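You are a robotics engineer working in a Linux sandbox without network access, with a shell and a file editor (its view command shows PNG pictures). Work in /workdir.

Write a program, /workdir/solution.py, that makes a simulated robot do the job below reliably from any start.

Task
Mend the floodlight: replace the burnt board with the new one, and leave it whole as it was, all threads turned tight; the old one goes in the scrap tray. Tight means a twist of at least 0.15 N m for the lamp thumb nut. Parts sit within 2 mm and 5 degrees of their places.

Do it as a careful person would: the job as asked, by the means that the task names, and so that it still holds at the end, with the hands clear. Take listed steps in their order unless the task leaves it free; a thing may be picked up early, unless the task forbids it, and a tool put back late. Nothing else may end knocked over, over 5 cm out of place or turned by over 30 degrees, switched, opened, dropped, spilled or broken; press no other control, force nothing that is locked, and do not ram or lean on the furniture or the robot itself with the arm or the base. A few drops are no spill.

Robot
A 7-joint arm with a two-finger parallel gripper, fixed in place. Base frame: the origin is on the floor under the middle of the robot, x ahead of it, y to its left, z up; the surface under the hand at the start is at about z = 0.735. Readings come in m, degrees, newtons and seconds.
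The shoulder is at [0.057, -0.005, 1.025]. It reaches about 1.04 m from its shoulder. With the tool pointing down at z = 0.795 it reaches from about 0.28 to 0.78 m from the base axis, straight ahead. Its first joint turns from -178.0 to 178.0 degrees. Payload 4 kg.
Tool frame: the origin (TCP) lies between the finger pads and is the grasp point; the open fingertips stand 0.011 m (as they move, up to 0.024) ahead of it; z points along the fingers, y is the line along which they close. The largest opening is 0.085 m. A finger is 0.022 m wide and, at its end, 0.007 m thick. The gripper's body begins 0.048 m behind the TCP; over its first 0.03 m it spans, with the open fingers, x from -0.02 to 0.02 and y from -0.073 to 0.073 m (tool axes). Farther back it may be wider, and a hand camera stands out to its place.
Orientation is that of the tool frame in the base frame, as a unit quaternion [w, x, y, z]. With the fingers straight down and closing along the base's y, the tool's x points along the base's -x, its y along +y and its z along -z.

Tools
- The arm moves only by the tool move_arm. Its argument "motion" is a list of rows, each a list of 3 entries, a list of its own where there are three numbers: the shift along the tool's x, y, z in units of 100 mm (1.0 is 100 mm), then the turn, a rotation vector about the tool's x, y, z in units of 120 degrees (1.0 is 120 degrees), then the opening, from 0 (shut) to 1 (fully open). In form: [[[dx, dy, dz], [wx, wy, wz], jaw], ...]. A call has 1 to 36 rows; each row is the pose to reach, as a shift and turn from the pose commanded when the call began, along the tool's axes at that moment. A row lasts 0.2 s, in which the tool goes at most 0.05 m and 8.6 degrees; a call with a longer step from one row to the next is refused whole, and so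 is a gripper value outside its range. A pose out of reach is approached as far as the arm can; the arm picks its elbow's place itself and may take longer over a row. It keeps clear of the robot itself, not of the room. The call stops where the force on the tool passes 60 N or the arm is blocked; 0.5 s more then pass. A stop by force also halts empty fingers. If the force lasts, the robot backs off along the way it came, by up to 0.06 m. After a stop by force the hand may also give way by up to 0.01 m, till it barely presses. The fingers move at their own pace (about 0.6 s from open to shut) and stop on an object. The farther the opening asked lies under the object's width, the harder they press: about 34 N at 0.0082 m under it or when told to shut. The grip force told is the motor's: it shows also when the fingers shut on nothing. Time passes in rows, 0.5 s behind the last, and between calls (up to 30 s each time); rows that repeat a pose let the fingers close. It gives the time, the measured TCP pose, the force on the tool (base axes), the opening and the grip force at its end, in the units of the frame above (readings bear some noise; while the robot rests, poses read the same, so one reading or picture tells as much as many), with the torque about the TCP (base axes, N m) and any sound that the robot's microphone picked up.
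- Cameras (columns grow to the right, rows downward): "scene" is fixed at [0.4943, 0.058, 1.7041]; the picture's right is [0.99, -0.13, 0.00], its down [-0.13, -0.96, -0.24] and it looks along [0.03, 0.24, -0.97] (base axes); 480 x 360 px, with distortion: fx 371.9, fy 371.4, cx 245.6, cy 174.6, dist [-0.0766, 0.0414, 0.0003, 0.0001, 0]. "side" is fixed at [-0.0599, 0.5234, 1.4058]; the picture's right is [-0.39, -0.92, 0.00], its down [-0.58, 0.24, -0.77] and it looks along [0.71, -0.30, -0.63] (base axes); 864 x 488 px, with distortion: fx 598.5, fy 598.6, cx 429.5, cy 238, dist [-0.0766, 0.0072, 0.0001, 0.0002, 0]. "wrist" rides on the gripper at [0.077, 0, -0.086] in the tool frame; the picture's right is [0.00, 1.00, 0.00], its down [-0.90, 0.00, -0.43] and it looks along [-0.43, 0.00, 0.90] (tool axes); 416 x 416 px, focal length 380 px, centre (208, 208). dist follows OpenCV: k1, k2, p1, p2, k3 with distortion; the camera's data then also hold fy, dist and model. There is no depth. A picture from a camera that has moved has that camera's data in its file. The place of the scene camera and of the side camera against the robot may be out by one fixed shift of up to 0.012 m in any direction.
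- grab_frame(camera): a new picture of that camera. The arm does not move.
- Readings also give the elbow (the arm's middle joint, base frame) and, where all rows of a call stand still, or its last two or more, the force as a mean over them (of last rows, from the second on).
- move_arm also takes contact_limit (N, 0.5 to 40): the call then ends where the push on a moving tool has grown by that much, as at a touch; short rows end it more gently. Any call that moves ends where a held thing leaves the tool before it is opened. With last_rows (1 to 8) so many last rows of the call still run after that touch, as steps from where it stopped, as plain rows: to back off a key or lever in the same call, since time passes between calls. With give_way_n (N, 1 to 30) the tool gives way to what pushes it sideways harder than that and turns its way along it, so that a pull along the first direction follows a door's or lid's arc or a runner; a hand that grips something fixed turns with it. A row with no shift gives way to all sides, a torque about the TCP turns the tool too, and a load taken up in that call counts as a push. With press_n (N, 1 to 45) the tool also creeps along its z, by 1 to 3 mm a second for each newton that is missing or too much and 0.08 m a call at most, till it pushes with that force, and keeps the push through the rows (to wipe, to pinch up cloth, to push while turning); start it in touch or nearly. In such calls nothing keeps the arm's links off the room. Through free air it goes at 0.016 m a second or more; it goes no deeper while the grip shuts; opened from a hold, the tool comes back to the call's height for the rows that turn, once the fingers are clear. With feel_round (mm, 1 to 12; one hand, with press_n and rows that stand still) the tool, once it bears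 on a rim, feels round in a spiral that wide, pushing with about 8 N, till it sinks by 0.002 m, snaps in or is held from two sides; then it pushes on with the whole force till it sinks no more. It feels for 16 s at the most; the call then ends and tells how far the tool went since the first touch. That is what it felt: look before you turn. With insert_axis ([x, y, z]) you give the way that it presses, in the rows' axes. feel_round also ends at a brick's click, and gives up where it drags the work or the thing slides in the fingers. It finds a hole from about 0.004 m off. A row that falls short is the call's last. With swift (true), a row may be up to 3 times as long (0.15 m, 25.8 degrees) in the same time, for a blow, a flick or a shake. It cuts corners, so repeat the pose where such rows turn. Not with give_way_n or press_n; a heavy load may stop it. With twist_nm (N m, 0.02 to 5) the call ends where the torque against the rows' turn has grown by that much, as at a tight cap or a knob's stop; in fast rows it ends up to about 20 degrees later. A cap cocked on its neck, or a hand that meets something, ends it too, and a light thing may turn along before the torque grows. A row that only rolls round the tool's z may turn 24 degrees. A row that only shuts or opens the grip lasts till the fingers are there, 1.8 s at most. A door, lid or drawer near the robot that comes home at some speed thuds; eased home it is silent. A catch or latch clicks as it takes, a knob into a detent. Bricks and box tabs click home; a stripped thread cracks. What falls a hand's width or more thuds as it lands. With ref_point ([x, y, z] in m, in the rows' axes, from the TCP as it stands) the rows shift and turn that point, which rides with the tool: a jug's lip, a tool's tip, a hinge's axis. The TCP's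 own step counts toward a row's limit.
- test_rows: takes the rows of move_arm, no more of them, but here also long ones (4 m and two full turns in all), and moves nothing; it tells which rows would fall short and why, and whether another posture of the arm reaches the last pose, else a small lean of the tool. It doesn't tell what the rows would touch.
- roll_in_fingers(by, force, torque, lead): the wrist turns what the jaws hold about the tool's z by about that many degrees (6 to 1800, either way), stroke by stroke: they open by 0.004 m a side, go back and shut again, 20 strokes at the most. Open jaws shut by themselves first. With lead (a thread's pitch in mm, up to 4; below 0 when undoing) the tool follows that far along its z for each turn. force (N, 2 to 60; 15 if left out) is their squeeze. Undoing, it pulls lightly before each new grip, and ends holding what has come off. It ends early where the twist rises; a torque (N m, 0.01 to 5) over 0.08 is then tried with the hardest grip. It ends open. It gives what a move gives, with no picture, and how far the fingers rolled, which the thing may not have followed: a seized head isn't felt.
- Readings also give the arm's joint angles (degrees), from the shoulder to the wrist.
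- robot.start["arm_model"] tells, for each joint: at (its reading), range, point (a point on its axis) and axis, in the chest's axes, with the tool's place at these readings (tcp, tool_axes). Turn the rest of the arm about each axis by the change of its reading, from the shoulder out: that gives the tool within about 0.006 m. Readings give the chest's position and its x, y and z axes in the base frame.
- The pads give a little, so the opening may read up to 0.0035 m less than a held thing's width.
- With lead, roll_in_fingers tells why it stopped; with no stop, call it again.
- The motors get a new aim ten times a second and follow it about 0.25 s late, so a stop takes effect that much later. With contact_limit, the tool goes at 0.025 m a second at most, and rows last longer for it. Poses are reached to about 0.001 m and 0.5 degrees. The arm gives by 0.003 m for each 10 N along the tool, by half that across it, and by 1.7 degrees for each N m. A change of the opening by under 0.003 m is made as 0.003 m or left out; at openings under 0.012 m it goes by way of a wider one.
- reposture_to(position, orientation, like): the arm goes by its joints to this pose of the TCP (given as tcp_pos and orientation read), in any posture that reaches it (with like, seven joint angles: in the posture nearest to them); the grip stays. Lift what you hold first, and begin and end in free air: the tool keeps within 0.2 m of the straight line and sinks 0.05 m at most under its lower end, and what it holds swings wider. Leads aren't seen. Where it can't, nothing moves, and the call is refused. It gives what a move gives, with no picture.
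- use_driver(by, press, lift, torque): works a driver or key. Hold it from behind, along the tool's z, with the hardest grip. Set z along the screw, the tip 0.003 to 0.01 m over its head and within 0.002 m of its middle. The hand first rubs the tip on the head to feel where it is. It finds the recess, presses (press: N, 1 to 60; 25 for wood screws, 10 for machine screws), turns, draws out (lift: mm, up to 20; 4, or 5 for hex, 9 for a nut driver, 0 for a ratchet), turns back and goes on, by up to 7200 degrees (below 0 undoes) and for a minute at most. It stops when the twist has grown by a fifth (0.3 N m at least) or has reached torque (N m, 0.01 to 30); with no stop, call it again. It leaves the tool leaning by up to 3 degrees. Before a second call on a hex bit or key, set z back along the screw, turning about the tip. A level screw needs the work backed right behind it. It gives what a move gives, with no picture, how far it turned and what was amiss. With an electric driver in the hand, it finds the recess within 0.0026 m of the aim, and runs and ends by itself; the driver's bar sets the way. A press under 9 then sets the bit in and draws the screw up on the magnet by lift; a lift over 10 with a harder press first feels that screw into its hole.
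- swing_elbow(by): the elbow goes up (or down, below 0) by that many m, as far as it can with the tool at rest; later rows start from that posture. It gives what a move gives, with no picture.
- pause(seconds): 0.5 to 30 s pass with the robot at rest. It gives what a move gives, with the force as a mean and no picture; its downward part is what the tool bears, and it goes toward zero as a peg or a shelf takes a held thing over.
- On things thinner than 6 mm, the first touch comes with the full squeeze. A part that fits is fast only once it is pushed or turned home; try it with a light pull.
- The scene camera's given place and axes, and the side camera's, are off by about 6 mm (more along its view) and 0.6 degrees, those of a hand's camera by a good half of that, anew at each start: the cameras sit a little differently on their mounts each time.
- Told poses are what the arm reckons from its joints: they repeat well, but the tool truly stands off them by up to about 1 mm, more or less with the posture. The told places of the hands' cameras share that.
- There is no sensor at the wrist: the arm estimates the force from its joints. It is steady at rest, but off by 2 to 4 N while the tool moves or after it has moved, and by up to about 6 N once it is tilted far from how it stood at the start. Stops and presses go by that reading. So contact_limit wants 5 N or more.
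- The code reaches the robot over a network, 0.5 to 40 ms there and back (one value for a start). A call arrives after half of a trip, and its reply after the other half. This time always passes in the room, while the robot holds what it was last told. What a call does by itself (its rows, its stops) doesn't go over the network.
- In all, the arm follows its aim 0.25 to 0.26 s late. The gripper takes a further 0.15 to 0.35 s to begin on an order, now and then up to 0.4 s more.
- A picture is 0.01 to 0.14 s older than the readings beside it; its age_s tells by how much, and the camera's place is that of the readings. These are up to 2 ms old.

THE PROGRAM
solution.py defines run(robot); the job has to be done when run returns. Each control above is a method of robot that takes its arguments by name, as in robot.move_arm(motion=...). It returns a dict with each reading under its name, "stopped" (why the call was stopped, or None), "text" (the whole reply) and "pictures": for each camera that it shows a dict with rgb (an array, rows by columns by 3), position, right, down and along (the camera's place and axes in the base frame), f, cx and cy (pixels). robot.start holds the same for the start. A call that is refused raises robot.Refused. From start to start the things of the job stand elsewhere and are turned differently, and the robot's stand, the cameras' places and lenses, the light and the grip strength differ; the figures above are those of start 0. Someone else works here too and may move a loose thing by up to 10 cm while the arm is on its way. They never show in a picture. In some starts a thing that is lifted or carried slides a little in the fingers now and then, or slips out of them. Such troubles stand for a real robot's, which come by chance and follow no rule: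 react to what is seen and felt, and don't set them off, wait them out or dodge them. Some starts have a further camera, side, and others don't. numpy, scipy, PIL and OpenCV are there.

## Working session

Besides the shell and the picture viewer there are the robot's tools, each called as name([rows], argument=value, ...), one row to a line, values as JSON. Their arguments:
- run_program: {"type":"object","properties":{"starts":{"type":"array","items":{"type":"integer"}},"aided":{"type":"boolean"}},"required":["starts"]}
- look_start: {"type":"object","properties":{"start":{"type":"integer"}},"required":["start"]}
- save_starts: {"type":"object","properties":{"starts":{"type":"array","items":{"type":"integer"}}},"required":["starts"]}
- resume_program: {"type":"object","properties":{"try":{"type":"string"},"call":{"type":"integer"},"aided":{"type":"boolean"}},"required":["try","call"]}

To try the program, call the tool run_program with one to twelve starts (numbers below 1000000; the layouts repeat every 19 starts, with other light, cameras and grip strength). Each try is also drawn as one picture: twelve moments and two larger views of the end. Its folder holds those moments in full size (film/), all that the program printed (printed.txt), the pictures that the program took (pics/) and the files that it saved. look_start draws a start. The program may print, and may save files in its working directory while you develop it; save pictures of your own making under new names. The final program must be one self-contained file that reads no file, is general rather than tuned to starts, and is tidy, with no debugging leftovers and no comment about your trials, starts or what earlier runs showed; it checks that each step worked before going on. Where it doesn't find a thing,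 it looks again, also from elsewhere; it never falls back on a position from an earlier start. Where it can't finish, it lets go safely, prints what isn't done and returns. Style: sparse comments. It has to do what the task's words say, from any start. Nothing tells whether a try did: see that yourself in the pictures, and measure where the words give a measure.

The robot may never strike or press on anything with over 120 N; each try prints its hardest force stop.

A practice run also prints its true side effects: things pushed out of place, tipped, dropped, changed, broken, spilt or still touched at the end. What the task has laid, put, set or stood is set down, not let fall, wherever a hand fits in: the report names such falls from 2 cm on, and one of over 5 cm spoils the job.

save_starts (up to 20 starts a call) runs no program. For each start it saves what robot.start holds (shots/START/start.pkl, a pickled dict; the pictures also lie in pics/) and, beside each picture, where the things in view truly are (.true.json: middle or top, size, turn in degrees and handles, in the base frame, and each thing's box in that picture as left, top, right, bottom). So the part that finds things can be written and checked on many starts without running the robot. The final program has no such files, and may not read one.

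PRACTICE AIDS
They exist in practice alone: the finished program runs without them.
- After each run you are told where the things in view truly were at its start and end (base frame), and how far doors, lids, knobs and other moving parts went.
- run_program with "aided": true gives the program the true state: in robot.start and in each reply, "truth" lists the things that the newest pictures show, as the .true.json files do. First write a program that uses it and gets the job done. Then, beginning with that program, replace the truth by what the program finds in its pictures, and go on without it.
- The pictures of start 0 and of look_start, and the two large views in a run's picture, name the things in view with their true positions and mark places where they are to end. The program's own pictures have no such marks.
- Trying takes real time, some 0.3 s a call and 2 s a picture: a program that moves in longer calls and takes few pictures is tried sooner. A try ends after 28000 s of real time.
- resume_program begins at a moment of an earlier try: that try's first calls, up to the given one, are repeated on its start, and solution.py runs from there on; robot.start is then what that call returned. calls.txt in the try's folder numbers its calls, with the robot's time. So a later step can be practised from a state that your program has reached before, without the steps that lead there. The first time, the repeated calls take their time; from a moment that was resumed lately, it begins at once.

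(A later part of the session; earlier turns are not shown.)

```bash
cd /workdir; cat src/3_arm.py; sed -n 1,330p src/4_job.py
```

```text
# ---------------------------------------------------------------- arm and hand camera

FINGERS_DOWN = np.diag([1.0, -1.0, -1.0])
WIDE_OPEN = 85 * MM


class Slipped(Trouble):
    """The held thing has left the fingers."""


def downward(p, yaw):
    return Pose(p, turn(UP, yaw) @ FINGERS_DOWN)


def hand_points(opening):
    """Points on the undersides of the fingers, the gripper's body and the camera, in the tool frame."""
    outline = ((11, 0, 0), (11, 4, 0), (11, 7.5, 0), (12, 12, 12), (13, 17, 25), (14, 22, 33), (19, 27, 40), (19, 32, 45))
    fingers = [(x, side * (opening / 2 / MM + y), fingertip(opening) / MM - z)
               for side in (-1, 1) for half, y, z in outline for x in np.linspace(-half, half, 6)]
    body = dots(range(-20, 21, 8), range(-66, 67, 6), -62) + dots(range(-38, 101, 6), range(-36, 37, 6), -72)
    return np.array(fingers + body) * MM


class Arm:
    """Moves in the base frame. `aim` is the commanded pose, from which all rows start."""

    def __init__(self, robot):
        self.robot = robot
        self.reply = robot.start
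        self.aim = self.tool
        self.jaw = WIDE_OPEN
        self.load = None
        model = robot.start["arm_model"]
        chest = Pose(robot.start["chest position"], np.transpose(robot.start["chest axes"]))
        base, shoulder, _, elbow, _, wrist, _ = chest.of(model["point"])
        self.shoulder = np.array([*base[:2], shoulder[2]])
        self.reach = norm(elbow - self.shoulder) + norm(wrist - elbow) - 8 * MM
        self.hand_length = norm(chest.of(model["tcp"]) - wrist)

    @property
    def tool(self):
        w, x, y, z = self.reply["orientation"]
        return Pose(self.reply["tcp_pos"], Rotation.from_quat([x, y, z, w]).as_matrix())

    @property
    def opening(self):
        return self.reply["grip_width"]

    def azimuth(self, pose):
        x, y, _ = pose.p - self.shoulder
        return np.degrees(np.arctan2(y, x))

    def spin(self, start, goal):
        """The turn from one yaw to another; the long way round, where the last joint needs it."""
        wrist, spin = self.reply["joint angles"][6], wrap(goal.yaw - start.yaw)
        end = wrist + wrap(start.yaw - self.azimuth(start) - wrist) + spin + self.azimuth(start) - self.azimuth(goal)
        return spin - 360 * np.sign(end) if abs(end) > 180 and abs(spin) > 10 else spin

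    def handy(self, pose):
        """A symmetric thing's pose, the way round that suits the wrist."""
        if abs(wrap(pose.yaw - self.azimuth(pose) - 70)) <= 90:
            return pose
        return pose @ level((0, 0, 0), 180)

    def reaches(self, pose):
        return norm(pose.of([0, 0, -self.hand_length]) - self.shoulder) <= self.reach

    def leaned(self, pose, pivot=0.0):
        """The tool leaned outward as far as the reach needs, about a point ahead of the TCP."""
        point = pose.of([0, 0, pivot])
        axis = unit(np.cross(point - self.shoulder, UP))
        for degrees in np.arange(0, 25, 0.25):
            R = turn(axis, degrees) @ pose.R
            lean = Pose(point - pivot * R[:, 2], R)
            if self.reaches(lean):
                return lean
        raise Trouble("the place is out of reach")

    def pulled_in(self, pose):
        inward = unit((self.shoulder - pose.p) * [1, 1, 0]) * 3 * MM
        for _ in range(300):
            if self.reaches(pose):
                break
            pose = pose.moved(inward)
        return pose

    def path(self, start, goal, stride):
        spin = self.spin(start, goal)
        rest = Rotation.from_matrix((turn(UP, spin) @ start.R).T @ goal.R).as_rotvec(degrees=True)
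        n = int(max(norm(goal.p - start.p) / stride, (abs(spin) + norm(rest)) / 8)) + 1
        return [(Pose(start.p + t * (goal.p - start.p), turn(UP, t * spin) @ start.R @ turn(rest, t)), self.jaw)
                for t in np.arange(1, n + 1) / n]

    def rolling(self, start, degrees, jaw):
        """Rows that only roll the tool; positive is the way that drives a nut down."""
        n = int(np.ceil(abs(degrees) / 23.99))
        return [(start @ level((0, 0, 0), degrees * k / n), jaw) for k in range(1, n + 1)]

    def run(self, rows, **options):
        """Go through rows of (pose, opening); False if something stopped the arm."""
        for first in range(0, len(rows), 36):
            start, motion, turned = self.aim, [], np.zeros(3)
            for self.aim, self.jaw in rows[first:first + 36]:
                step = start.inv() @ self.aim
                short = Rotation.from_matrix(step.R).as_rotvec(degrees=True)
                turned = min(short, short - 360 * unit(short), key=lambda w: norm(w - turned))
                motion.append([(step.p / 0.1).tolist(), (turned / 120).tolist(),
                               float(np.clip(self.jaw / WIDE_OPEN, 0, 1))])
            goal, self.aim = self.aim, start
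            self.reply = self.robot.move_arm(motion=motion, **options)
            stopped = self.reply["stopped"]
            if not stopped:
                self.aim = goal
            elif "row's line" in stopped:
                way = unit(goal.p - start.p)
                self.aim = start.moved(way * ((self.tool.p - start.p) @ way))
            else:
                self.aim = self.tool
            if self.load and not self.holds(self.load.shape):
                lost, self.load = self.load, None
                raise Slipped(f"the {lost.shape.name} slipped out of the fingers")
            if stopped:
                return False
        return True

    def holds(self, shape):
        return -3.5 * MM < self.opening - shape.width < 2.0 * MM

    def is_at(self, goal, distance, degrees):
        miss = goal.inv() @ self.tool
        return norm(miss.p) < distance and Rotation.from_matrix(miss.R).magnitude() < np.radians(degrees)

    def straight_to(self, goal):
        for _ in range(3):
            rows = self.path(self.aim, goal, 0.025 if self.load else 0.04)
            if self.run(rows + rows[-1:]):
                if self.is_at(goal, 1.6 * MM, 0.8):
                    return True
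                self.aim = self.tool
        return self.is_at(goal, 5 * MM, 3)

    def untwist(self, pose):
        """Go by the joints to a pose high over the bench, with the elbow up and the wrist straight."""
        azimuth = float(self.azimuth(pose))
        x, y, z, w = Rotation.from_matrix(pose.R).as_quat().tolist()
        with suppress(self.robot.Refused):
            self.reply = self.robot.reposture_to(position=pose.p.tolist(), orientation=[w, x, y, z],
                                                 like=[azimuth, 20, 0, 80, 0, 80, float(wrap(pose.yaw - azimuth))])
            self.aim = pose if self.is_at(pose, 1.6 * MM, 0.8) else self.tool

    def go(self, goal, jaw=None):
        """A straight move through free air; in another posture, if a joint comes to its end."""
        goal = self.leaned(goal)
        if jaw is not None:
            self.jaw = jaw
        if self.straight_to(goal):
            return
        if min(goal.p[2], self.tool.p[2]) > TABLE_ABOUT + TRAVEL - 15 * MM:
            high = max(goal.p[2], TABLE_ABOUT + OVERVIEW)
            self.straight_to(self.pulled_in(self.tool.at_height(high)))
            self.untwist(self.pulled_in(goal.at_height(high)))
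            if self.straight_to(goal):
                return
        raise Trouble("the arm can't get where it has to")

    def feel_to(self, z, limit=6, gentle=8 * MM):
        """Straight up or down until something is met; returns the way left to go."""
        for _ in range(4):
            before, way = self.tool.p[2], z - self.aim.p[2]
            near = self.aim.at_height(z - np.clip(way, -gentle, gentle))
            rows = self.path(self.aim, near, 10 * MM) + self.path(near, near.at_height(z), 1 * MM)
            if self.run(rows, contact_limit=limit):
                return 0.0
            if abs(self.tool.p[2] - before) < 0.8 * MM:
                break
        return abs(self.tool.p[2] - z)

    def grip(self, jaw):
        self.run([(self.aim, jaw)])

    def tighten(self, degrees, torque):
        """Turn the nut between the fingers; True once the twist has reached the torque."""
        self.reply = self.robot.roll_in_fingers(by=degrees, force=20, torque=torque, lead=PITCH / MM)
        self.aim, self.jaw = self.tool, self.opening
        return "torque asked" in (self.reply["stopped"] or "")

    def raise_elbow(self):
        self.reply = self.robot.swing_elbow(by=0.3)


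class Eye:
    """The hand camera."""

    def __init__(self, robot, arm):
        self.robot, self.arm = robot, arm
        self.mount = arm.tool.inv() @ View(robot.start["pictures"]["wrist"]).told
        self.error = None
        self.cast = None

    def look(self):
        view = View(self.robot.grab_frame(camera="wrist")["pictures"]["wrist"], self.cast)
        view.tool = view.told @ self.mount.inv()
        if self.error is not None:
            view.camera = view.told.nudged(self.error)
        hide_fingers(view, view.tool, self.arm.opening, 10 if self.error is None else 3)
        return view

    def viewpoint(self, p, z, yaw):
        """The tool pose at height z that has the point p in view, clear of the fingers."""
        ahead = (z - p[2] - self.mount.p[2]) * np.tan(np.radians(20)) - self.mount.p[0]
        return self.arm.pulled_in(downward(p, yaw).nudged([ahead, 0, 0, 0, 0, 0]).at_height(z))


# ---------------------------------------------------------------- the bench

CELL = 2 * MM


@dataclass(eq=False)
class Part:
    shape: Shape
    seat: Pose          # its place on the lamp
    pose: Pose          # where it was last known to be
    tips: float         # how far over its underside the fingertips are to end
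    ledge: float = 0.0  # the height of what stands out under it on the lamp
    hold: Pose = None   # its pose in the tool frame while it is held
    spot: Pose = None   # the place that it is to be parked on
    tight: bool = False

    @property
    def is_nut(self):
        return self.shape in HEAD_DEPTH

    @property
    def seated(self):
        return norm(self.pose.p - self.seat.p) < 2.5 * MM and self.pose.tilt < 3

    @property
    def on_studs(self):
        rise = self.pose.p[2] - self.seat.p[2]
        return gap_xy(self.pose, self.seat) < 5 * MM and rise > -4 * MM

    @property
    def parked(self):
        return gap_xy(self.pose, self.spot) < 10 * MM and self.pose.tilt < 10


class Bench:
    """Finds the things on the table and remembers where they are."""

    def __init__(self, robot):
        self.robot = robot
        self.arm = Arm(robot)
        self.eye = Eye(robot, self.arm)
        self.table = TABLE_ABOUT
        self.lamp = self.rack = self.tray = None
        self.parts = []
        self.grid = np.stack(np.meshgrid(*[np.arange(-0.32, 0.32, CELL)] * 2, [-FRAME_TOP]), -1)[:, :, 0]
        self.bare = np.zeros(self.grid.shape[:2], np.uint8)

    def rise(self):
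        arm = self.arm
        if arm.aim.p[2] < self.table + TRAVEL - 5 * MM:
            arm.go(arm.aim.at_height(self.table + TRAVEL))

    def travel(self, goal, jaw=None):
        """Up, across above everything on the bench, and down by feel; False if something is in the way."""
        arm, safe = self.arm, self.table + TRAVEL
        if goal.p[2] > safe - 5 * MM:
            self.rise()
            arm.go(goal, jaw)
            return True
        near = gap_xy(arm.aim, goal) < 6 * MM and abs(wrap(goal.yaw - arm.aim.yaw)) < 6
        if not near:
            self.rise()
        if not near or arm.aim.p[2] > goal.p[2] + 6 * MM:
            arm.go(goal.at_height(arm.aim.p[2] if near else safe), jaw)
            if arm.feel_to(goal.p[2], 8, 0):
                return False
        if gap_xy(arm.aim, goal) > 1 * MM or abs(arm.aim.p[2] - goal.p[2]) > 1 * MM:
            arm.go(goal, jaw)
        return True

    def look_at(self, p, height, yaw):
        """A view of the place p; past the held part, if there is one."""
        load = self.arm.load
        if load:
            p = level(p, yaw).of([0, 0.11 * np.sign(wrap(self.arm.azimuth(Pose(p)) - yaw + 180)), 0])
        self.travel(self.eye.viewpoint(p, self.table + height, yaw), None if load else WIDE_OPEN)
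        view = self.eye.look()
        if load:
            view.hide((view.tool @ load.hold).of(load.shape.corners(1 * MM)))
        return view

    def looks_around(self, guess):
        """Views of the guessed place from several sides, then of the rest of the bench."""
        bench = [self.lamp.of([x, y, -FRAME_TOP]) for x, y in ((0.17, 0), (0, 0.12), (-0.17, 0), (0, -0.05))]
        sides = (70, -20, -110)
        places = [(guess.p, side) for side in sides if guess is not None] + [(p, side) for side in sides for p in bench]
        for p, side in places:
            yield self.look_at(p, OVERVIEW, self.arm.azimuth(Pose(p)) + side)

    def find_lamp(self):
        arm, top = self.arm, self.table + FRAME_TOP
        home = arm.aim
        guesses = [s for picture in self.robot.start["pictures"].values()
                   for s in detect(View(picture), LAMP, [top], freedom(z=5))]
        arm.untwist(downward(home.p, arm.azimuth(home) + 100))
        for side in (130, 75, 20, -35, -90, -145, None):
            guesses = sorted((s for s in guesses if s.edges > 0.6 and s.share_in_view > 0.4), key=lambda s: -s.edges)
            for guess in guesses[:3]:
                pose = arm.handy(guess.pose.at_height(top))
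                arm.go(self.eye.viewpoint(pose.p, max(home.p[2], self.table + 0.32), pose.yaw))
                view = self.eye.look()
                for seen in detect(view, LAMP, [top], freedom(z=5), near=pose.p, radius=0.12)[:1]:
                    if seen.good(0.68):
                        self.lamp = arm.handy(seen.pose.at_height(top))
                        self.eye.cast = view.cast
                        return
            if side is not None:
                arm.go(downward(home.p, arm.azimuth(home) + side))
                fixed = View(self.robot.grab_frame(camera="scene")["pictures"]["scene"])
                guesses = [s for view in (self.eye.look(), fixed) for s in detect(view, LAMP, [top], freedom(z=5))]
        raise Trouble("the floodlight can't be found")

    def measure_lamp(self):
        """Views from three sides tell the lamp's place and the camera's error; a touch tells the height."""
        arm, views = self.arm, []
        for height, forward, sides in ((OVERVIEW, 40 * MM, (0, -90, -180)), (TRAVEL, 0, (-180, -90, 0))):
            for side in sides:
                over = self.lamp.of([0, 0 if side == -90 else forward, height - FRAME_TOP])
                arm.go(arm.pulled_in(downward(over, self.lamp.yaw + side)))
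                views.append(self.eye.look())
        _, lamp, _ = calibrate(views, self.lamp)
        opening = 40 * MM
        touch = downward(lamp.p + UP * fingertip(opening), lamp.yaw)
        arm.go(touch.moved(UP * 22 * MM), opening)
        if not arm.feel_to(touch.p[2] - 10 * MM, gentle=18 * MM):
            raise Trouble("the floodlight's frame isn't where it was seen")
        top = arm.tool.p[2] - fingertip(arm.opening)
        self.table = top - FRAME_TOP
        self.rise()
        self.eye.error, lamp, residual = calibrate(views, lamp.at_height(top))
        if residual > 1.2:
            raise Trouble("the views of the floodlight don't agree")
        self.lamp = level(lamp.at_height(top).p, lamp.yaw)
        return views[:3]

    def find_tray(self, views):
        for view in views:
            for seen in detect(view, TRAY, [self.table + TRAY.height], freedom())[:1]:
                if seen.good(0.72) or seen.good(0.9, 0.42):
                    self.tray = self.arm.handy(seen.pose)
                    return
        raise Trouble("the scrap tray can't be found")

    def find_rack(self, view, board):
        """The parts rest that the new board lies across; its long edges leave it free to slide in a fit."""
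        top = self.table + RACK.height
        view.hide(board.of(NEW_BOARD.corners(1 * MM)))
        axes = [board.at_height(top) @ level((0, 0, 0), 90)] + candidates(view, RACK, top, count=1)
        seen = max((fit(view, RACK, axis @ level((x * MM, 0, 0)), freedom(), (9, 7, 5, 3, 2))
                    for axis in axes for x in range(-120, 121, 15)),
                   key=lambda s: s.edges * s.share_in_view * s.colour)
        if seen.good(0.75, 0.4):
            self.rack = seen.pose

    def ground(self, pose):
        """What lies under a place: the height that carries a plate, and the height of the floor."""
        for thing, shape, rest, floor in ((self.tray, TRAY, TRAY_FLOOR, TRAY_FLOOR),
                                          (self.rack, RACK, RACK_TOP, RACK_FLOOR)):
            if thing and shape.covers(thing, pose.p):
                return self.table + rest, self.table + floor
        return self.table, self.table

    def possible(self, part, shape, pose):
        """Not inside the table, the lamp or another part."""
        top, bottom = pose.p[2], pose.p[2] - shape.height
        in_lamp = FRAME.covers(self.lamp, pose.p) and top < min(part.seat.p[2], self.table + FRAME_TOP) - 8 * MM
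        for other in self.parts:
            if other is not part and gap_xy(pose, other.pose) < 12 * MM:
                shared = min(top - other.pose.p[2] + other.shape.height, other.pose.p[2] - bottom)
                if shared > 4 * MM or other.is_nut and part.is_nut:
                    return False
        return not in_lamp and bottom > self.table - 6 * MM

    def settled(self, part, view, seen):
        """The seen pose laid level on what is under it, if the picture bears that out."""
        shape, pose = seen.shape, seen.pose
        under = [*self.ground(pose), self.table, self.table + RACK_TOP]
        if part.spot and gap_xy(pose, part.spot) < 20 * MM:
            under.insert(0, part.spot.p[2])
        for z in [part.seat.p[2]] if gap_xy(pose, part.seat) < 6 * MM else np.add(under, shape.height):
            rise = pose.p[2] - z
            if pose.tilt < 15 and abs(rise) < 6 * MM:
                flat = fit(view, shape, level(view.on_ray(pose.p, z), pose.yaw), freedom(), (4, 3, 2))
                if flat.edges > seen.edges - 0.12 or pose.tilt < (4 if shape.round else 2) and abs(rise) < 2.5 * MM:
                    return flat.pose
        return pose

    def sight(self, part, view, radius=0.13):
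        """Bring the part's pose up to date from this view; False if it doesn't show."""
        found = [fit(view, part.shape, part.pose, LOOSE)]
        if not (found[0].good(0.7) and norm(found[0].pose.p - part.pose.p) < 6 * MM):
            shape = NUT if part.is_nut else part.shape
            found += detect(view, shape, [self.table + shape.height + z for z in (0, RACK_TOP)], LOOSE,
                            near=part.pose.p, radius=radius, count=3)
            found += detect(view, shape, [part.seat.p[2], self.table + STUD_TOP + shape.height], LOOSE,
                            near=self.lamp.p, radius=0.05, count=2)
        found = best_first(found)[:7]
        if part.is_nut:
            found = [fit_posture(view, s, self.ground(s.pose)[1]) for s in found if s.good(0.42)]
        elif found[0].edges < 0.9:
            found = [fit_leaning(view, s) for s in found]
        for seen in best_first(s for s in found if s.good(0.62)):
            pose = self.settled(part, view, seen)
            if self.possible(part, seen.shape, pose):
                if seen.shape is part.shape:
                    period = 1 if part.shape.round else 180
                    pose = pose @ level((0, 0, 0), period * round((part.pose.yaw - pose.yaw) / period))
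                part.shape, part.pose = seen.shape, pose
                return True
        return False

    def locate(self, part):
        """Look for the part where it last was, and then all round."""
        near = self.look_at(part.pose.p, TRAVEL, self.arm.handy(part.pose).yaw)
        if not (self.sight(part, near, 0.2) or any(self.sight(part, view, 1.0) for view in self.looks_around(part.pose))):
            raise Trouble(f"the {part.shape.name} can't be found")

    def overlap(self, points, but=None):
        """How deep the points reach into the things on the bench, taken as upright boxes; below 0 if clear."""
        boxes = [(self.lamp, 0, 0, 77, 36, 6), (self.lamp, 0, 0, 60, 30, 38)]
        for side in (-1, 1):
            boxes += [(self.lamp, 50 * side, 0, 3, 3, 88),
                      (self.tray, 83 * side, 0, 2, 50, 24), (self.tray, 0, 48 * side, 85, 2, 24),
                      (self.rack, 0, 30 * side, 145, 3, 12)]
        boxes = [(pose, np.array(sizes) * MM) for pose, *sizes in boxes if pose]
        boxes += [(part.pose, [0, 0, part.shape.length / 2, part.shape.width / 2, part.pose.p[2] - self.table])
                  for part in self.parts if part is not but]
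        depth = -5 * MM
        for pose, (x, y, half_x, half_y, height) in boxes:
            inside = [half_x + 1 * MM, half_y + 1 * MM] - np.abs(pose.inv().of(points)[:, :2] - [x, y])
            depth = max(depth, np.minimum(inside.min(1), self.table + height - points[:, 2]).max())
        return depth

    def map_table(self, view):
        """Mark the bare table round the lamp, on a grid in the lamp's axes."""
        uv = view.project(self.lamp.of(self.grid))
        image = sample(view.soft, uv)
        shade = np.log(cv2.GaussianBlur(image.mean(2), (0, 0), 1) + 5)
        slope = np.hypot(*[cv2.Sobel(shade, cv2.CV_32F, *d) / 8 for d in ((1, 0), (0, 1))])
        plain = view.shows(uv) & view.is_colour(image, "grey") & (slope < 0.022)
        square = np.ones((3, 3), np.uint8)
        _, regions = cv2.connectedComponents(cv2.erode(plain.astype(np.uint8), square), connectivity=4)
        counts = np.bincount(regions[(np.abs(self.grid[..., :2]) < [0.11, 0.09]).all(-1)])
        self.bare |= cv2.dilate(np.uint8(np.isin(regions, 1 + np.flatnonzero(counts[1:] > 150))), square)

    def is_bare(self, points):
        cells = (self.lamp.inv().of(points) - self.grid[0, 0])[:, :2] / CELL
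        return sample(self.bare, cells, cv2.BORDER_CONSTANT).all()

    def table_spot(self, part):
        """A bare place out of the way, on the robot's side of the lamp if it can be, with room for the hand."""
        shape, world = part.shape, self.lamp.of(self.grid)
        from_tray = -np.sign(self.lamp.inv().of(self.tray.p)[0])
        x, y = self.grid[..., 0] * from_tray, self.grid[..., 1] * np.sign(self.lamp.inv().of(self.arm.shoulder)[1])
        distance = norm((world - self.arm.shoulder)[..., :2], axis=-1)
        for view in chain([None], self.looks_around(None)):
            if view:
                self.map_table(view)
            bare = self.bare.copy()
            for other in self.parts:
                for pose in filter(None, (other.pose if other is not part else None, other.spot)):
                    room = 25 * MM if part.is_nut and not other.is_nut else 6 * MM
                    bare[other.shape.covers(pose, world, room)] = 0
            for margin, side in ((20 * MM, y), (14 * MM, y), (14 * MM, np.abs(y))):
                half = np.array([shape.width / 2 + margin, shape.length / 2 + margin / 2])
                free = cv2.erode(bare, np.ones(2 * (half / CELL).astype(int) + 1, np.uint8), borderValue=0) > 0
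                free &= (side > 80 * MM + shape.width / 2) | (np.abs(x) > 0.19) & (side > 0)
                free &= (distance > 0.26) & (distance < 0.68)
                if free.any():
                    best = np.where(free, np.hypot(x + 0.1, y - 0.13), np.inf).argmin()
                    return level(world.reshape(-1, 3)[best], self.lamp.yaw + 180 * (from_tray < 0))
        raise Trouble(f"there is no free place for the {shape.name}")

    def rack_spots(self, board):
        """Places on the parts rest that leave room for the fingers beside the new board."""
        if self.rack is None:
            return []
        way = np.sign(self.rack.inv().of(board.p)[0])
        spots = [self.arm.handy(self.rack @ level((way * x * MM, 0, 0), 90)) for x in (-117, -44, 29)]
        return [s for s in spots if gap_xy(s, board) > 70 * MM and self.overlap(s.of(FRAME.points) + UP * 10 * MM) < 0
                and self.arm.reaches(downward(s.p + UP * 60 * MM, 0))]


# ---------------------------------------------------------------- the job

STROKE = 288
NUT_OPENING = 34 * MM
NUT_LIGHT_GRIP = 21.5 * MM
TIGHT = 0.3
NUDGES = np.array([(0, 0), (0, 0), (1.2, 0), (-1.2, 0), (0, 1.2), (0, -1.2), (2.2, 0), (-2.2, 0)]) * MM


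@dataclass
class Grasp:
    tool: Pose
    opening: float
    overlap: float
    cost: float


class Repair(Bench):
    def survey(self):
        self.find_lamp()
        views = self.measure_lamp()
        seat, plates = self.lamp.at_height(self.table + SINK_TOP), []
        for shape, tips in ((BURNT_BOARD, -7), (SPACER, -6), (REFLECTOR, 2.5), (PANE, -6.5), (FRAME, -6)):
            ledge = seat.p[2] if plates and plates[-1].shape.width > shape.width else self.table + FIN_TOP
            seat = seat.moved(UP * shape.height)
            plates.append(Part(shape, seat, seat, tips * MM, ledge))
        self.burnt, *self.covers = plates
        seats = [self.lamp.nudged([x, 0, NUT.height, 0, 0, 0]) for x in (STUD_OFFSET, -STUD_OFFSET)]
        self.nuts = [Part(NUT, seat, seat, 2 * MM) for seat in seats]
        self.board = Part(NEW_BOARD, self.burnt.seat, self.lamp, self.burnt.tips, self.burnt.ledge)
        self.parts = plates + self.nuts + [self.board]

        self.find_tray(chain(views, self.looks_around(None)))
        if not any(self.sight(self.board, view, 1.0) for view in chain(views[:0:-1], self.looks_around(None))):
            raise Trouble("the new board can't be found")
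        between = (2 * self.board.pose.p + self.lamp.at_height(self.table).p) / 3
        views.append(self.look_at(between, OVERVIEW, self.board.pose.yaw))
        self.sight(self.board, views[-1])
        self.find_rack(views[-1], self.board.pose)
        for view in views:
            self.map_table(view)

        spacer, reflector, pane, frame = self.covers
        self.board.spot, spots = self.board.pose.moved(-UP * NEW_BOARD.height), self.rack_spots(self.board.pose)
        for part in [frame, pane, spacer] + self.nuts:
            part.spot = spots.pop(0) if spots else self.table_spot(part)
        reflector.spot = frame.spot.moved(UP * FRAME.height)
```

```bash
cd /workdir; sed -n 330,742p src/4_job.py
```

```text
        reflector.spot = frame.spot.moved(UP * FRAME.height)

    # ---- picking up

    def best_grasp(self, part, pose, failed=()):
        """The way of gripping a part at `pose` that has most room; across its middle, if it can be."""
        shape, arm = part.shape, self.arm
        tip, floor = fingertip(shape.width), min(self.ground(pose)[1], pose.p[2] - shape.height)
        if part.on_studs:
            floor = part.ledge + len(failed) * MM
        if shape.round:
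            ways = list(product(range(-180, 180, 15), (0,), (0, 7) if shape is NUT else (0, 3)))
        else:
            ways = list(product((0, 180), (0,) if part.is_nut else (0, 10, -10, 20, -20, 40, -40),
                                (0, max(0.0, 0.8 - part.tips / MM))))
        grasps = []
        for spin, along, lift in ways:
            tool = pose @ downward([along * MM, 0, part.tips + lift * MM - shape.height + tip], spin)
            side = wrap(tool.yaw - arm.azimuth(tool))
            if abs(side) > 165:
                continue
            tool = arm.leaned(tool.moved(UP * 45 * MM), tip).moved(-UP * 45 * MM)
            tool = self.clear_of_floor(tool, shape, floor)
            tried = sum(gap_xy(tool, other) < 6 * MM and abs(wrap(tool.yaw - other.yaw)) < 25 for other in failed)
            for play in (9, 5):
                opening = shape.width + play * MM
                overlap = 0.0 if part.on_studs else self.overlap(tool.of(hand_points(opening)), part)
                cost = (max(overlap, 20 * overlap) / MM + 0.3 * abs(along) + 0.7 * lift - play + 5 * tried ** 2
                        + abs(wrap(tool.yaw - self.lamp.yaw)) / 90 + abs(wrap(tool.yaw - arm.aim.yaw)) / 200)
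                grasps.append(Grasp(tool, opening, overlap, cost))
        return min(grasps, key=lambda g: g.cost)

    def clear_of_floor(self, tool, shape, floor):
        half = shape.width / 2 + 4 * MM
        lowest = tool.of(box_corners((-11 * MM, 11 * MM), (-half, half), [fingertip(shape.width)]))[:, 2].min()
        return tool.moved(UP * max(0.0, floor + 0.7 * MM - lowest))

    def way_out(self, part):
        """The shortest free shift over the table that lets the hand get round a plate."""
        shape = part.shape
        outline = part.pose.of(shape.points[shape.roles == RIM]) - UP * (shape.height - 1 * MM)
        away = np.degrees(np.arctan2(*(part.pose.p - self.lamp.p)[1::-1]))
        for distance, angle in product((30, 45, 60, 80), (0, 30, -30, 60, -60, 90, -90)):
            shift = turn(UP, away + angle)[:, 0] * distance * MM
            swept = np.vstack([outline + t * shift for t in (0.5, 0.75, 1)])
            if (self.overlap(swept, part) < 1 * MM and self.is_bare(part.pose.moved(shift).p[None])
                    and self.best_grasp(part, part.pose.moved(0.7 * shift)).overlap < 0):
                return shift
        return None

    def drag_clear(self, part):
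        """Draw a plate to a freer place with the fingertips on it; False if it has no way to go."""
        arm, opening = self.arm, 21 * MM
        shift = self.way_out(part)
        if shift is None:
            return False
        hand, tip = hand_points(opening), fingertip(opening)
        tools = [downward(part.pose.p + UP * tip, part.pose.yaw + spin) for spin in (-90, 90, -60, 60, -120, 120)]
        tool = min((t for t in tools if abs(wrap(t.yaw - arm.azimuth(t))) < 165),
                   key=lambda t: self.overlap(t.of(hand), part))
        if self.travel(tool.moved(UP * 15 * MM), opening):
            on_top = arm.feel_to(self.ground(part.pose)[1] + tip + 1.5 * MM, 6, 25 * MM)
            rows = [(arm.aim, opening)] * 4 + arm.path(arm.aim, arm.aim.moved(shift), 3 * MM)
            arm.run(rows, **({"press_n": 8} if on_top else {}))
            arm.aim = arm.tool
        self.rise()
        self.locate(part)
        return True

    def move_nuts_from(self, plate):
        near = [nut for nut in self.nuts if not nut.on_studs and plate.shape.covers(plate.pose, nut.pose.p, 45 * MM)]
        for nut in near:
            nut.spot = self.table_spot(nut)
            self.carry(nut, self.park, lambda part: part.parked)
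        return bool(near)

    def pick_up(self, part):
        arm, failed = self.arm, []
        for _ in range(14):
            shape, expected = part.shape, part.seat if part.seated else part.pose
            grasp = self.best_grasp(part, expected, failed)
            hemmed_in = grasp.overlap > 1 * MM and not part.is_nut and part.pose.p[2] < self.table + 32 * MM
            if hemmed_in and (self.drag_clear(part) or self.move_nuts_from(part)):
                continue
            hover = max(part.pose.p[2] + 15 * MM, self.table + 38 * MM) + fingertip(grasp.opening)
            self.travel(grasp.tool.at_height(hover), grasp.opening)
            if not self.sight(part, self.eye.look()):
                self.locate(part)
                continue
            found = part.seat if part.seated else part.pose
            change = expected.inv() @ found
            leeway = 8 if part.is_nut else 2.5
            if part.shape is not shape or norm(change.p) > 4 * MM or max(abs(change.yaw), change.tilt) > leeway:
                continue
            tool = Pose(grasp.tool.p + found.p - expected.p, turn(UP, change.yaw) @ grasp.tool.R)
            arm.go(tool.at_height(arm.aim.p[2]), grasp.opening)
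            if arm.feel_to(tool.p[2], 8, 4 * MM) < 1.5 * MM:
                seen = fit(self.eye.look(), shape, part.pose, freedom(z=1, tilt=1))
                if seen.good(0.45, 0.4) and gap_xy(seen.pose, part.pose) < 3 * MM:
                    arm.grip(0)
                    if arm.holds(shape):
                        return self.lift(part, seen.pose, grasp.opening)
                    arm.grip(grasp.opening)
            failed.append(tool)
            arm.go(arm.aim.at_height(hover))
        raise Trouble(f"the {shape.name} can't be gripped")

    def lift(self, part, pose, opening):
        arm = self.arm
        if part.shape.round:
            pose = pose @ level((0, 0, 0), arm.tool.yaw - pose.yaw)
        hold = arm.tool.inv() @ pose
        arm.load, part.hold = part, hold.moved([0, -hold.p[1], 0])
        if FRAME.covers(self.lamp, pose.p):
            if arm.feel_to(self.table + TRAVEL, 18, 0) > 10 * MM:
                arm.feel_to(arm.aim.p[2] - 60 * MM, 6, 0)
                self.release(part, pose)
                raise Slipped(f"the {part.shape.name} jams on the studs")
        else:
            arm.go(arm.aim.moved(UP * 20 * MM))
            self.rise()

    def check_hold(self, part):
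        """Measure how the part sits in the fingers; returns the view, with the part masked."""
        view, shape = self.eye.look(), part.shape
        start, reaches = view.tool @ part.hold, (10, 6, 4, 2)
        spread = np.array([8 * MM, 2 * MM, 3 * MM, *np.radians([3, 8, 3])])
        seen = fit(view, shape, start, spread, reaches)
        for xs, angles in (((0,), (0,)), ((-8, -4, 0, 4, 8), (-21, -14, -7, 0, 7, 14, 21))):
            if not seen.good(0.7):
                tries = [start.nudged([x * MM, 0, z * MM, 0, np.radians(a), 0])
                         for x in xs for z in (0, -3, -6, -9, -12) for a in angles]
                seen = max([seen] + [fit(view, shape, t, spread, reaches) for t in tries], key=lambda s: s.merit)
        change = start.inv() @ seen.pose
        if shape.round and abs(change.p[2]) < 1.5 * MM and change.tilt < 4:
            seen = fit(view, shape, start, freedom(xy=5, z=0.3, yaw=0.001), reaches)
        if seen.good(0.45, 0.4):
            part.hold = view.tool.inv() @ seen.pose
        view.hide((view.tool @ part.hold).of(shape.corners(1 * MM)))
        return view

    def regrip_if_askew(self, part):
        off, lean = (2.5 * MM, 4) if part.shape.round else (14 * MM, 12)
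        if abs(part.hold.p[0]) > off or part.hold.tilt > lean:
            self.park(part)
            raise Slipped(f"the {part.shape.name} sat askew in the fingers")

    # ---- setting down

    def release(self, part, pose):
        arm = self.arm
        arm.load, part.pose = None, pose
        arm.grip(part.shape.width + 8 * MM)
        self.rise()

    def over(self, part, place):
        """Carry the held part above a place and see how it sits."""
        self.travel((place @ part.hold.inv()).at_height(self.table + TRAVEL))
        return self.check_hold(part)

    def set_down(self, part):
        """Lower the held part onto its spot and let go; False if something is in the way."""
        arm, rest = self.arm, part.spot.moved(UP * part.shape.height)
        goal = self.clear_of_floor(rest @ part.hold.inv(), part.shape, self.ground(rest)[1])
        if (not self.travel(arm.leaned(goal.moved(UP * 35 * MM)))
                or arm.feel_to(goal.p[2] - 5 * MM, 6, 10 * MM) > 11 * MM):
            self.rise()
            return False
        self.release(part, rest)
        return True

    def park(self, part):
        for _ in range(4):
            self.over(part, part.spot)
            if self.set_down(part):
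                return
            part.spot = self.table_spot(part)
        raise Trouble(f"the {part.shape.name} can't be set down")

    def carry(self, part, deliver, arrived):
        """Take a part and deliver it, again and again till it is seen to have arrived."""
        for _ in range(8):
            try:
                (self.unscrew if part.shape is NUT and part.on_studs else self.pick_up)(part)
                deliver(part)
            except Slipped as slip:
                print(f"Looking again: {slip}.")
                self.arm.load = None
                self.arm.grip(part.shape.width + 8 * MM)
                self.rise()
            if not self.sight(part, self.eye.look(), 0.3):
                part.pose = level(self.arm.tool.at_height(self.table + part.shape.height).p, part.pose.yaw)
            elif arrived(part):
                return
            self.locate(part)
            if arrived(part):
                return
        raise Trouble(f"the {part.shape.name} doesn't get to its place")

    # ---- the old board

    def in_tray(self, part):
        def masked(view):
            view.hide(part.pose.of(part.shape.corners()), 1)
            return view

        self.find_tray(map(masked, self.looks_around(self.tray)))
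        inside = TRAY.covers(self.tray, part.pose.of(part.shape.corners())).all()
        return inside and part.pose.p[2] < self.table + TRAY_FLOOR + part.shape.height + 4 * MM

    def scrap(self, part):
        for _ in range(4):
            part.spot = self.tray.at_height(self.table + TRAY_FLOOR)
            seen = fit(self.over(part, part.spot), TRAY, self.tray, freedom(xy=3, yaw=2))
            if (seen.edges > 0.5 or seen.share_in_view < 0.08) and self.set_down(part):
                return
            self.find_tray(self.looks_around(self.tray))
        raise Trouble("the burnt board can't be laid in the scrap tray")

    # ---- plates onto the studs

    def seat_as_seen(self, part, view):
        """The part's seat, corrected by where this view shows the lamp's foot."""
        seen = fit(view, LAMP_FOOT, self.lamp, freedom(xy=0.7, yaw=0.01), (4, 3, 2))
        if seen.edges > 0.7 and gap_xy(seen.pose, self.lamp) < 2 * MM:
            return part.seat.moved((seen.pose.p - self.lamp.p) * [1, 1, 0])
        return part.seat

    def stack(self, part):
        arm = self.arm
        on_tips = self.table + STUD_TOP + part.shape.height - part.seat.p[2]
        for nudge in NUDGES:
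            view = self.over(part, part.seat)
            self.regrip_if_askew(part)
            home = self.seat_as_seen(part, view).nudged([*nudge, 0, 0, 0, 0]) @ part.hold.inv()
            arm.go(home.moved(UP * (on_tips + 5 * MM)))
            if not arm.feel_to(home.p[2] + on_tips - 7 * MM, 6, 10 * MM):
                self.check_hold(part)
                if (arm.tool @ part.hold).tilt < 3.5:
                    home = self.clear_of_floor(part.seat @ part.hold.inv(), part.shape, part.ledge)
                    if arm.feel_to(home.p[2] - 3 * MM, 7, 7 * MM) < 7 * MM:
                        return self.release(part, part.seat)
            arm.feel_to(self.table + TRAVEL, 18, 0)
        raise Trouble(f"the {part.shape.name} doesn't go over the studs")

    # ---- nuts

    def nut_grasp(self, nut, rise, side):
        z = nut.seat.p[2] - NUT.height + rise + nut.tips + fingertip(NUT.width)
        return downward(nut.seat.at_height(z).p, self.arm.azimuth(nut.seat) + side)

    def nut_rise(self, nut, guess):
        """How far over its seat a nut on the stud is seen to be."""
        view = self.eye.look()
        seen = max((fit(view, NUT, nut.seat.moved(UP * (guess + dz * MM)), freedom(xy=0.15, z=5))
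                    for dz in (0, -3, 3)), key=lambda s: s.merit)
        if not fit(view, NUT, seen.pose, freedom(xy=1, z=2, tilt=1), (4, 3, 2)).good(0.55, 0.4):
            raise Slipped("the thumb nut isn't on its stud")
        nut.pose = seen.pose
        return seen.pose.p[2] - nut.seat.p[2]

    def stroke(self, degrees, jaw, bias, pull=0.0):
        """Grip, turn under a light push or pull, and then tug; returns how far the hand rose."""
        arm = self.arm
        before, start = arm.tool.p[2], arm.aim.moved(UP * bias)
        rows = [(arm.aim, jaw), (start, jaw)] + arm.rolling(start, degrees, jaw)
        if pull:
            rows += [(rows[-1][0].at_height(before + pull), jaw)] * 2
        if not arm.run(rows) or not arm.holds(NUT):
            raise Slipped("the thumb nut wasn't turned")
        return arm.tool.p[2] - before

    def swing_back(self, nut, rise, degrees, side):
        """Let go of the nut and turn the open hand back."""
        arm = self.arm
        relaxed = arm.aim.at_height(arm.tool.p[2])
        start = self.nut_grasp(nut, rise, side) @ level((0, 0, 0), -degrees)
        arm.run([(relaxed, arm.jaw), (relaxed, NUT_OPENING), (start, NUT_OPENING)]
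                + arm.rolling(start, degrees, NUT_OPENING))

    def over_stud(self, nut, side, jaw=None):
        """Above the stud, with the elbow placed for long strokes."""
        arm = self.arm
        self.travel(self.nut_grasp(nut, 0, 0).at_height(self.table + TRAVEL), jaw)
        arm.raise_elbow()
        arm.run(arm.rolling(arm.aim, -side, arm.jaw))

    def unscrew(self, nut):
        arm, side = self.arm, -STROKE / 2
        nut.tight = False
        self.over_stud(nut, side, NUT_OPENING)
        rise = max(0.0, self.nut_rise(nut, nut.pose.p[2] - nut.seat.p[2]))
        if arm.feel_to(self.nut_grasp(nut, rise, side).p[2], 8, 4 * MM) > 2 * MM:
            raise Slipped("the fingers didn't get round the thumb nut")
        for _ in range(16):
            depth = arm.tool.p[2] - nut.seat.p[2] - rise
            gain = self.stroke(-STROKE, 0, 2.5 * MM, 6 * MM)
            if gain > 3.8 * MM:
                arm.load, nut.hold = nut, Pose([0, 0, depth], FINGERS_DOWN)
                return self.rise()
            rise += np.clip(gain, 0, PITCH * STROKE / 360)
            self.swing_back(nut, rise, STROKE, side)
        raise Trouble("the thumb nut doesn't come off")

    def start_thread(self, nut):
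        """Set the held nut on the stud and turn it till it can't be pulled off."""
        arm, side = self.arm, STROKE / 2
        landing = nut.seat.p[2] + 6 * MM
        self.over_stud(nut, side)
        for nudge in NUDGES:
            view = self.check_hold(nut)
            self.regrip_if_askew(nut)
            target = level(self.seat_as_seen(nut, view).at_height(landing).p, arm.azimuth(nut.seat) + side)
            home = target.nudged([*nudge, 0, 0, 0, 0]) @ Pose(nut.hold.p, FINGERS_DOWN).inv()
            arm.go(home.moved(UP * 7 * MM))
            arm.feel_to(home.p[2] - 4 * MM, 6, 9 * MM)
            landed = arm.tool.p[2] - home.p[2]
            gain = self.stroke(STROKE, 0, -1.8 * MM, 4 * MM)
            if gain < 1 * MM:
                arm.load = None
                return 6 * MM + landed + gain
            self.rise()
            arm.run(arm.rolling(arm.aim, -STROKE, 0))
        raise Trouble("the thumb nut doesn't catch its thread")

    def quarter_turn(self, nut):
        """Tip a nut from its face onto its edge, or from there onto its collar, by leaning the hand over."""
        arm, on_edge = self.arm, nut.shape is NUT_ON_EDGE
        after, x, z, lean = (NUT, -4, -4, -30) if on_edge else (NUT_ON_EDGE, 3, -1.4, -20)
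        yaw = (nut.pose if on_edge else nut.spot).yaw
        result = level(nut.pose.at_height(self.table + after.height).p, yaw)
        hold = Pose([x * MM, 0, z * MM + fingertip(NUT.width)])
        start, end = (downward(head, yaw + 180) @ Pose(R=turn([0, 1, 0], degrees)) @ hold.inv()
                      for head, degrees in ((nut.pose.p - UP * HEAD_DEPTH[nut.shape], lean),
                                            (result.p - UP * HEAD_DEPTH[after], 60)))
        if self.travel(start.moved(UP * 25 * MM), NUT_OPENING) and arm.feel_to(start.p[2], 8, 4 * MM) < 1.5 * MM:
            arm.grip(0)
            if arm.holds(NUT):
                arm.go(start.moved(UP * 25 * MM))
                arm.go(end.moved(UP * 15 * MM))
                arm.feel_to(end.p[2] - 1.5 * MM, 6, 8 * MM)
                nut.shape, nut.pose = after, result
            arm.grip(NUT_OPENING)
        self.rise()

    def turn_up(self, nut):
        self.park(nut)
        for _ in range(3):
            self.locate(nut)
            aligned = nut.shape is NUT_OVER or abs(wrap(nut.pose.yaw - nut.spot.yaw)) < 20
            if nut.shape is NUT or not (nut.parked and aligned):
                break
            self.quarter_turn(nut)

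    def screw_on(self, nut):
        arm, side = self.arm, STROKE / 2
        if nut.shape is not NUT:
            self.turn_up(nut)
            raise Slipped("the thumb nut had fallen over")
        rise = self.start_thread(nut)
        for count in range(14):
            self.swing_back(nut, rise, -STROKE, side)
            before, rise = rise, self.nut_rise(nut, rise)
            self.stroke(STROKE, NUT_LIGHT_GRIP, -0.5 * MM)
            if rise < 0.5 * MM or count and rise < 2.5 * MM and before - rise < -0.5 * MM:
                break
            rise -= PITCH * STROKE / 360
        self.swing_back(nut, max(0.0, rise), -STROKE / 2, 0)
        for torque in [TIGHT] * 2 + [0.75 * TIGHT] * 4:
            if arm.tighten(400, torque):
                break
        else:
            raise Trouble("the thumb nut doesn't get tight")
        self.nut_rise(nut, 0.0)
        arm.go(self.nut_grasp(nut, 0, 0).at_height(self.table + TRAVEL), NUT_OPENING)
        nut.tight = True

    # ---- all in order

    def steps(self):
        def moves(words, parts, deliver, arrived):
            return [(words.format(part.shape.name), partial(self.carry, part, deliver, arrived)) for part in parts]

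        yield "find the things", self.survey
        yield from moves("take off the {}", self.nuts + self.covers[::-1], self.park, lambda part: part.parked)
        yield from moves("lay the {} in the scrap tray", [self.burnt], self.scrap, self.in_tray)
        yield from moves("put on the {}", [self.board] + self.covers, self.stack, lambda part: part.seated)
        yield from moves("screw the {} tight", self.nuts, self.screw_on, lambda nut: nut.seated and nut.tight)

    def withdraw(self):
        """Set down what is still held and take the hand away."""
        arm = self.arm
        if arm.load and not self.set_down(arm.load):
            arm.feel_to(self.table, 6, 0)
        arm.load = None
        arm.grip(min(WIDE_OPEN, arm.opening + 8 * MM))
        self.rise()
        arm.go(arm.pulled_in(arm.aim.at_height(self.table + OVERVIEW)))


def run(robot):
    job = Repair(robot)
    try:
        for name, step in job.steps():
            step()
            print("done:", name)
        print("The floodlight is mended.")
    except (Trouble, robot.Refused) as trouble:
        print(f"Not done, from this step on: {name} ({trouble}).")
    try:
        job.withdraw()
    except (Trouble, robot.Refused) as trouble:
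        print(f"The hand may not be clear: {trouble}.")
```

```bash
cd /workdir; cat vt.py; cat build.py; ls runs | tail -20; ls runs/016_start61 runs/016_start61/pics; cat runs/016_start61/log.txt | cut -c1-200 | tail -30
```

```text
import pickle,glob,sys,time
exec(''.join(open(f).read() for f in sorted(glob.glob('/workdir/src/*.py'))))
np.set_printoptions(suppress=True,linewidth=160)
def quatR(q): return Rotation.from_quat([q[1],q[2],q[3],q[0]]).as_matrix()
def load(run):
    log=pickle.load(open(glob.glob(f'runs/{run}*')[0]+'/log.pkl','rb'))
    return {r['n']:dict(r,tag=t[4:]) for t,r in log if t.startswith('pic')}
MOUNT=Pose([0.07717,0.00002,-0.08532],Rotation.from_euler('xyz',[-25.46,-0.02,89.91],degrees=True).as_matrix())
def mk(r,corr=np.zeros(6),margin=3,cast=np.array([0.972,1.012,1.016])):
    v=View(r['pictures']['wrist'],cast); v.camera=v.told.nudged(corr); v.tool=v.told@MOUNT.inv()
    hide_fingers(v,v.tool,r['state']['grip_width'],margin); return v
class Run:
    """views of a logged try of the real program"""
    def __init__(s,name):
        s.log=pickle.load(open(sorted(glob.glob(f"/workdir/runs/{name}*"))[0]+'/log.pkl','rb')); st=s.log[0][2]
        s.mount=Pose(st['tcp_pos'],quatR(st['orientation'])).inv()@View(st['pictures']['wrist']).told
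        s.pics=[n for n,l in enumerate(s.log) if l[0]=='grab_frame' and 'wrist' in l[2]['pictures']]
        s.cast=View(s.log[s.pics[0]][2]['pictures']['wrist']).cast; s.err=None
    def view(s,n):
        v=View(s.log[n][2]['pictures']['wrist'],s.cast); v.tool=v.told@s.mount.inv()
        if s.err is not None: v.camera=v.told.nudged(s.err)
        k=n
        while s.log[k][0]=='grab_frame': k-=1
        hide_fingers(v,v.tool,s.log[k][2]['grip_width'],10 if s.err is None else 3); return v
    def calibrate(s,z=0.815):
        s.err=None
        s.cal=[n for n in s.pics if 'measure_lamp' in s.log[n][3]]
        g=detect(s.view(s.cal[0]),LAMP,[z],freedom(z=5))[0].pose.at_height(z)
        if abs(wrap(g.yaw-135))>90: g=g@level((0,0,0),180)
        s.err,s.lamp,s.res=calibrate([s.view(n) for n in s.cal],g); return s
def draw(v,items,sc=2,txt=''):
    im=cv2.resize(np.clip(v.image*(0.6+0.4*v.clear[...,None])+(1-v.clear[...,None])*np.array([0,0,60]),0,255).astype('u1')[:,:,::-1],None,fx=sc,fy=sc,interpolation=cv2.INTER_CUBIC)
    for sh,pose in items:
        e=measure_edges(v,sh,pose,3)
        if not len(e.points): continue
        for q,o,w in zip(v.project(pose.of(e.points)),e.offsets,e.weights):
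            cv2.circle(im,tuple(np.round((q+.5)*sc-.5).astype(int).tolist()),1 if sc>1 else 0,(0,255,0) if abs(o)<1.1 and w>.5 else (0,0,255),-1)
    cv2.putText(im,txt,(3,14),0,0.5,(0,255,255),1)
    return im
def sheet(ims,nc,f='v/m.png'):
    h=max(i.shape[0] for i in ims); w=max(i.shape[1] for i in ims)
    ims=[cv2.copyMakeBorder(i,0,h-i.shape[0],0,w-i.shape[1],0) for i in ims]
    while len(ims)%nc: ims.append(ims[0]*0)
    cv2.imwrite(f,np.vstack([np.hstack(ims[i:i+nc]) for i in range(0,len(ims),nc)]))
def fs(s): return f'{(s.pose.p*1000).round(2)} yaw {s.pose.yaw:.2f} tilt {s.pose.tilt:.1f} e{s.edges:.2f} c{s.colour:.2f} v{s.share_in_view:.2f}'
import re
class Try(Run):
    """a logged try with its calibration taken from log.txt"""
    def __init__(s,name):
        super().__init__(name); s.dir=sorted(glob.glob(f"/workdir/runs/{name}*"))[0]; s.txt=open(s.dir+'/log.txt').read()
        c=[l for l in s.txt.split('\n') if 'calibrate' in l][-1]; x=[float(t) for t in re.findall(r'-?\d+\.?\d*',c)]
        s.err=np.array([*np.array(x[:3])*MM,*np.radians(x[3:6])]); s.lamp=level(np.array(x[6:9])*MM,x[9])
    def fits(s,n):
        out=[]; on=False
        for l in s.txt.split('\n'):
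            m=re.match(r'(\d+) ',l)
            if m: on=int(m[1])==n
            elif on and ('fit' in l or 'detect' in l):
                m=re.match(r' *(?:fit|detect) (\D+?) (?:[\d.]+s )?\[(.*?)\] y(\S+)',l)
                if m: out.append((SH[m[1]],level(np.array(m[2].split(),float)*MM,float(m[3]))))
        return out
SH={v.name:v for v in list(globals().values()) if isinstance(v,Shape)}
"""build.py final | dev [extra.py] [RUN CALL]"""
import sys,glob
src=''.join(open(f).read() for f in sorted(glob.glob('/workdir/src/*.py')))
a=sys.argv[1:]
if a[0]=='dev':
    extra=[x for x in a[1:] if x.endswith('.py')]; rest=[x for x in a[1:] if not x.endswith('.py')]
    for e in extra: src+='\n'+open(e).read()
    src+='\nREPLAY=%r\n'%((f'/workdir/runs/{rest[0]}*/log.pkl',int(rest[1])) if rest else None,)+open('/workdir/dev/wrap.py').read()
open('/workdir/solution.py','w').write(src)
012_start44
013_start50
013_start51
013_start52
013_start53
013_start54
013_start55
014_start53
014_start56
014_start57
014_start58
014_start59
014_start60
015_start59
016_start53
016_start56
016_start57
016_start58
016_start59
016_start61
runs/016_start61:
calls.txt
film
film.png
log.pkl
log.txt
pics
printed.txt
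solution.py

runs/016_start61/pics:
000_scene.json
000_scene.png
000_side.json
000_side.png
000_wrist.json
000_wrist.png
004_wrist.json
004_wrist.png
006_wrist.json
006_wrist.png
009_wrist.json
009_wrist.png
011_wrist.json
011_wrist.png
013_wrist.json
013_wrist.png
016_wrist.json
016_wrist.png
018_wrist.json
018_wrist.png
      detect floodlight 4.5s [468.6 398.3 813.6] y134.2 t0.0 e0.94 c1.00 v1.00 | [456.8 411.7 811.5] y134.6 t0.0 e0.70 c0.38 v1.00
      detect floodlight 0.8s [368.9 413.6 808.8] y128.8 t0.0 e0.36 c0.00 v0.87 | [263.7 612.  818.9] y31.4 t0.0 e0.21 c0.00 v0.98
      detect floodlight 8.4s [475.8 396.2 812.4] y135.0 t0.0 e0.86 c0.88 v1.00 | [475.3 397.4 813.5] y134.9 t0.0 e0.86 c0.88 v1.00
1 survey>find_lamp>untwist t15.0 [  82.6  452.4 1023.8] F [-0.7, -0.9, 1.1] w85.2/0 j 83 21 -4 84 1 74 98  
2 survey>find_lamp>go t17.7 [ 438.5  428.3 1054.9] F [-0.1, -0.4, 0.6] w85.2/0 j 54 37 13 51 -8 91 90  
3 PIC survey>find_lamp
      detect floodlight 0.6s [473.9 400.4 803.5] y135.3 t0.0 e0.96 c1.00 v1.00 | [483.8 390.4 805.6] y135.4 t0.0 e0.63 c0.29 v1.00
4 survey>measure_lamp>go t19.8 [445.2 372.1 985.6] F [0.0, 0.2, 0.2] w85.2/0 j 50 33 12 71 -6 75 96  
5 PIC survey>measure_lamp
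6 survey>measure_lamp>go t23.0 [473.3 400.5 984.6] F [0.2, -1.2, 0.8] w85.2/0 j 59 41 33 61 -21 82 15  
7 PIC survey>measure_lamp
8 survey>measure_lamp>go t26.2 [445.5 371.6 984.9] F [-0.5, 0.6, 0.9] w85.2/0 j 72 40 55 73 -32 82 -64  
9 PIC survey>measure_lamp
10 survey>measure_lamp>go t27.8 [474.  400.6 869.7] F [-0.4, -0.9, 1.7] w85.2/0 j 68 51 50 73 -39 71 -61  
11 PIC survey>measure_lamp
12 survey>measure_lamp>go t31.0 [474.5 400.3 870.4] F [-1.6, 0.9, 0.4] w85.2/0 j 59 46 30 73 -23 66 18  
13 PIC survey>measure_lamp
14 survey>measure_lamp>go t34.2 [474.2 400.1 869.9] F [0.3, -0.3, 0.2] w85.2/0 j 47 44 7 72 -5 62 95  
15 PIC survey>measure_lamp
Not done, from this step on: find the things (the floodlight doesn't show clearly enough).
16 withdraw>grip t35.7 [474.2 400.7 869.9] F [0.0, -0.3, 0.5] w85.2/0 j 47 44 7 72 -5 62 95  
17 withdraw>go t37.0 [473.5 400.4 985.5] F [-0.8, -1.3, 0.0] w85.2/0 j 47 39 8 61 -5 79 94  
```

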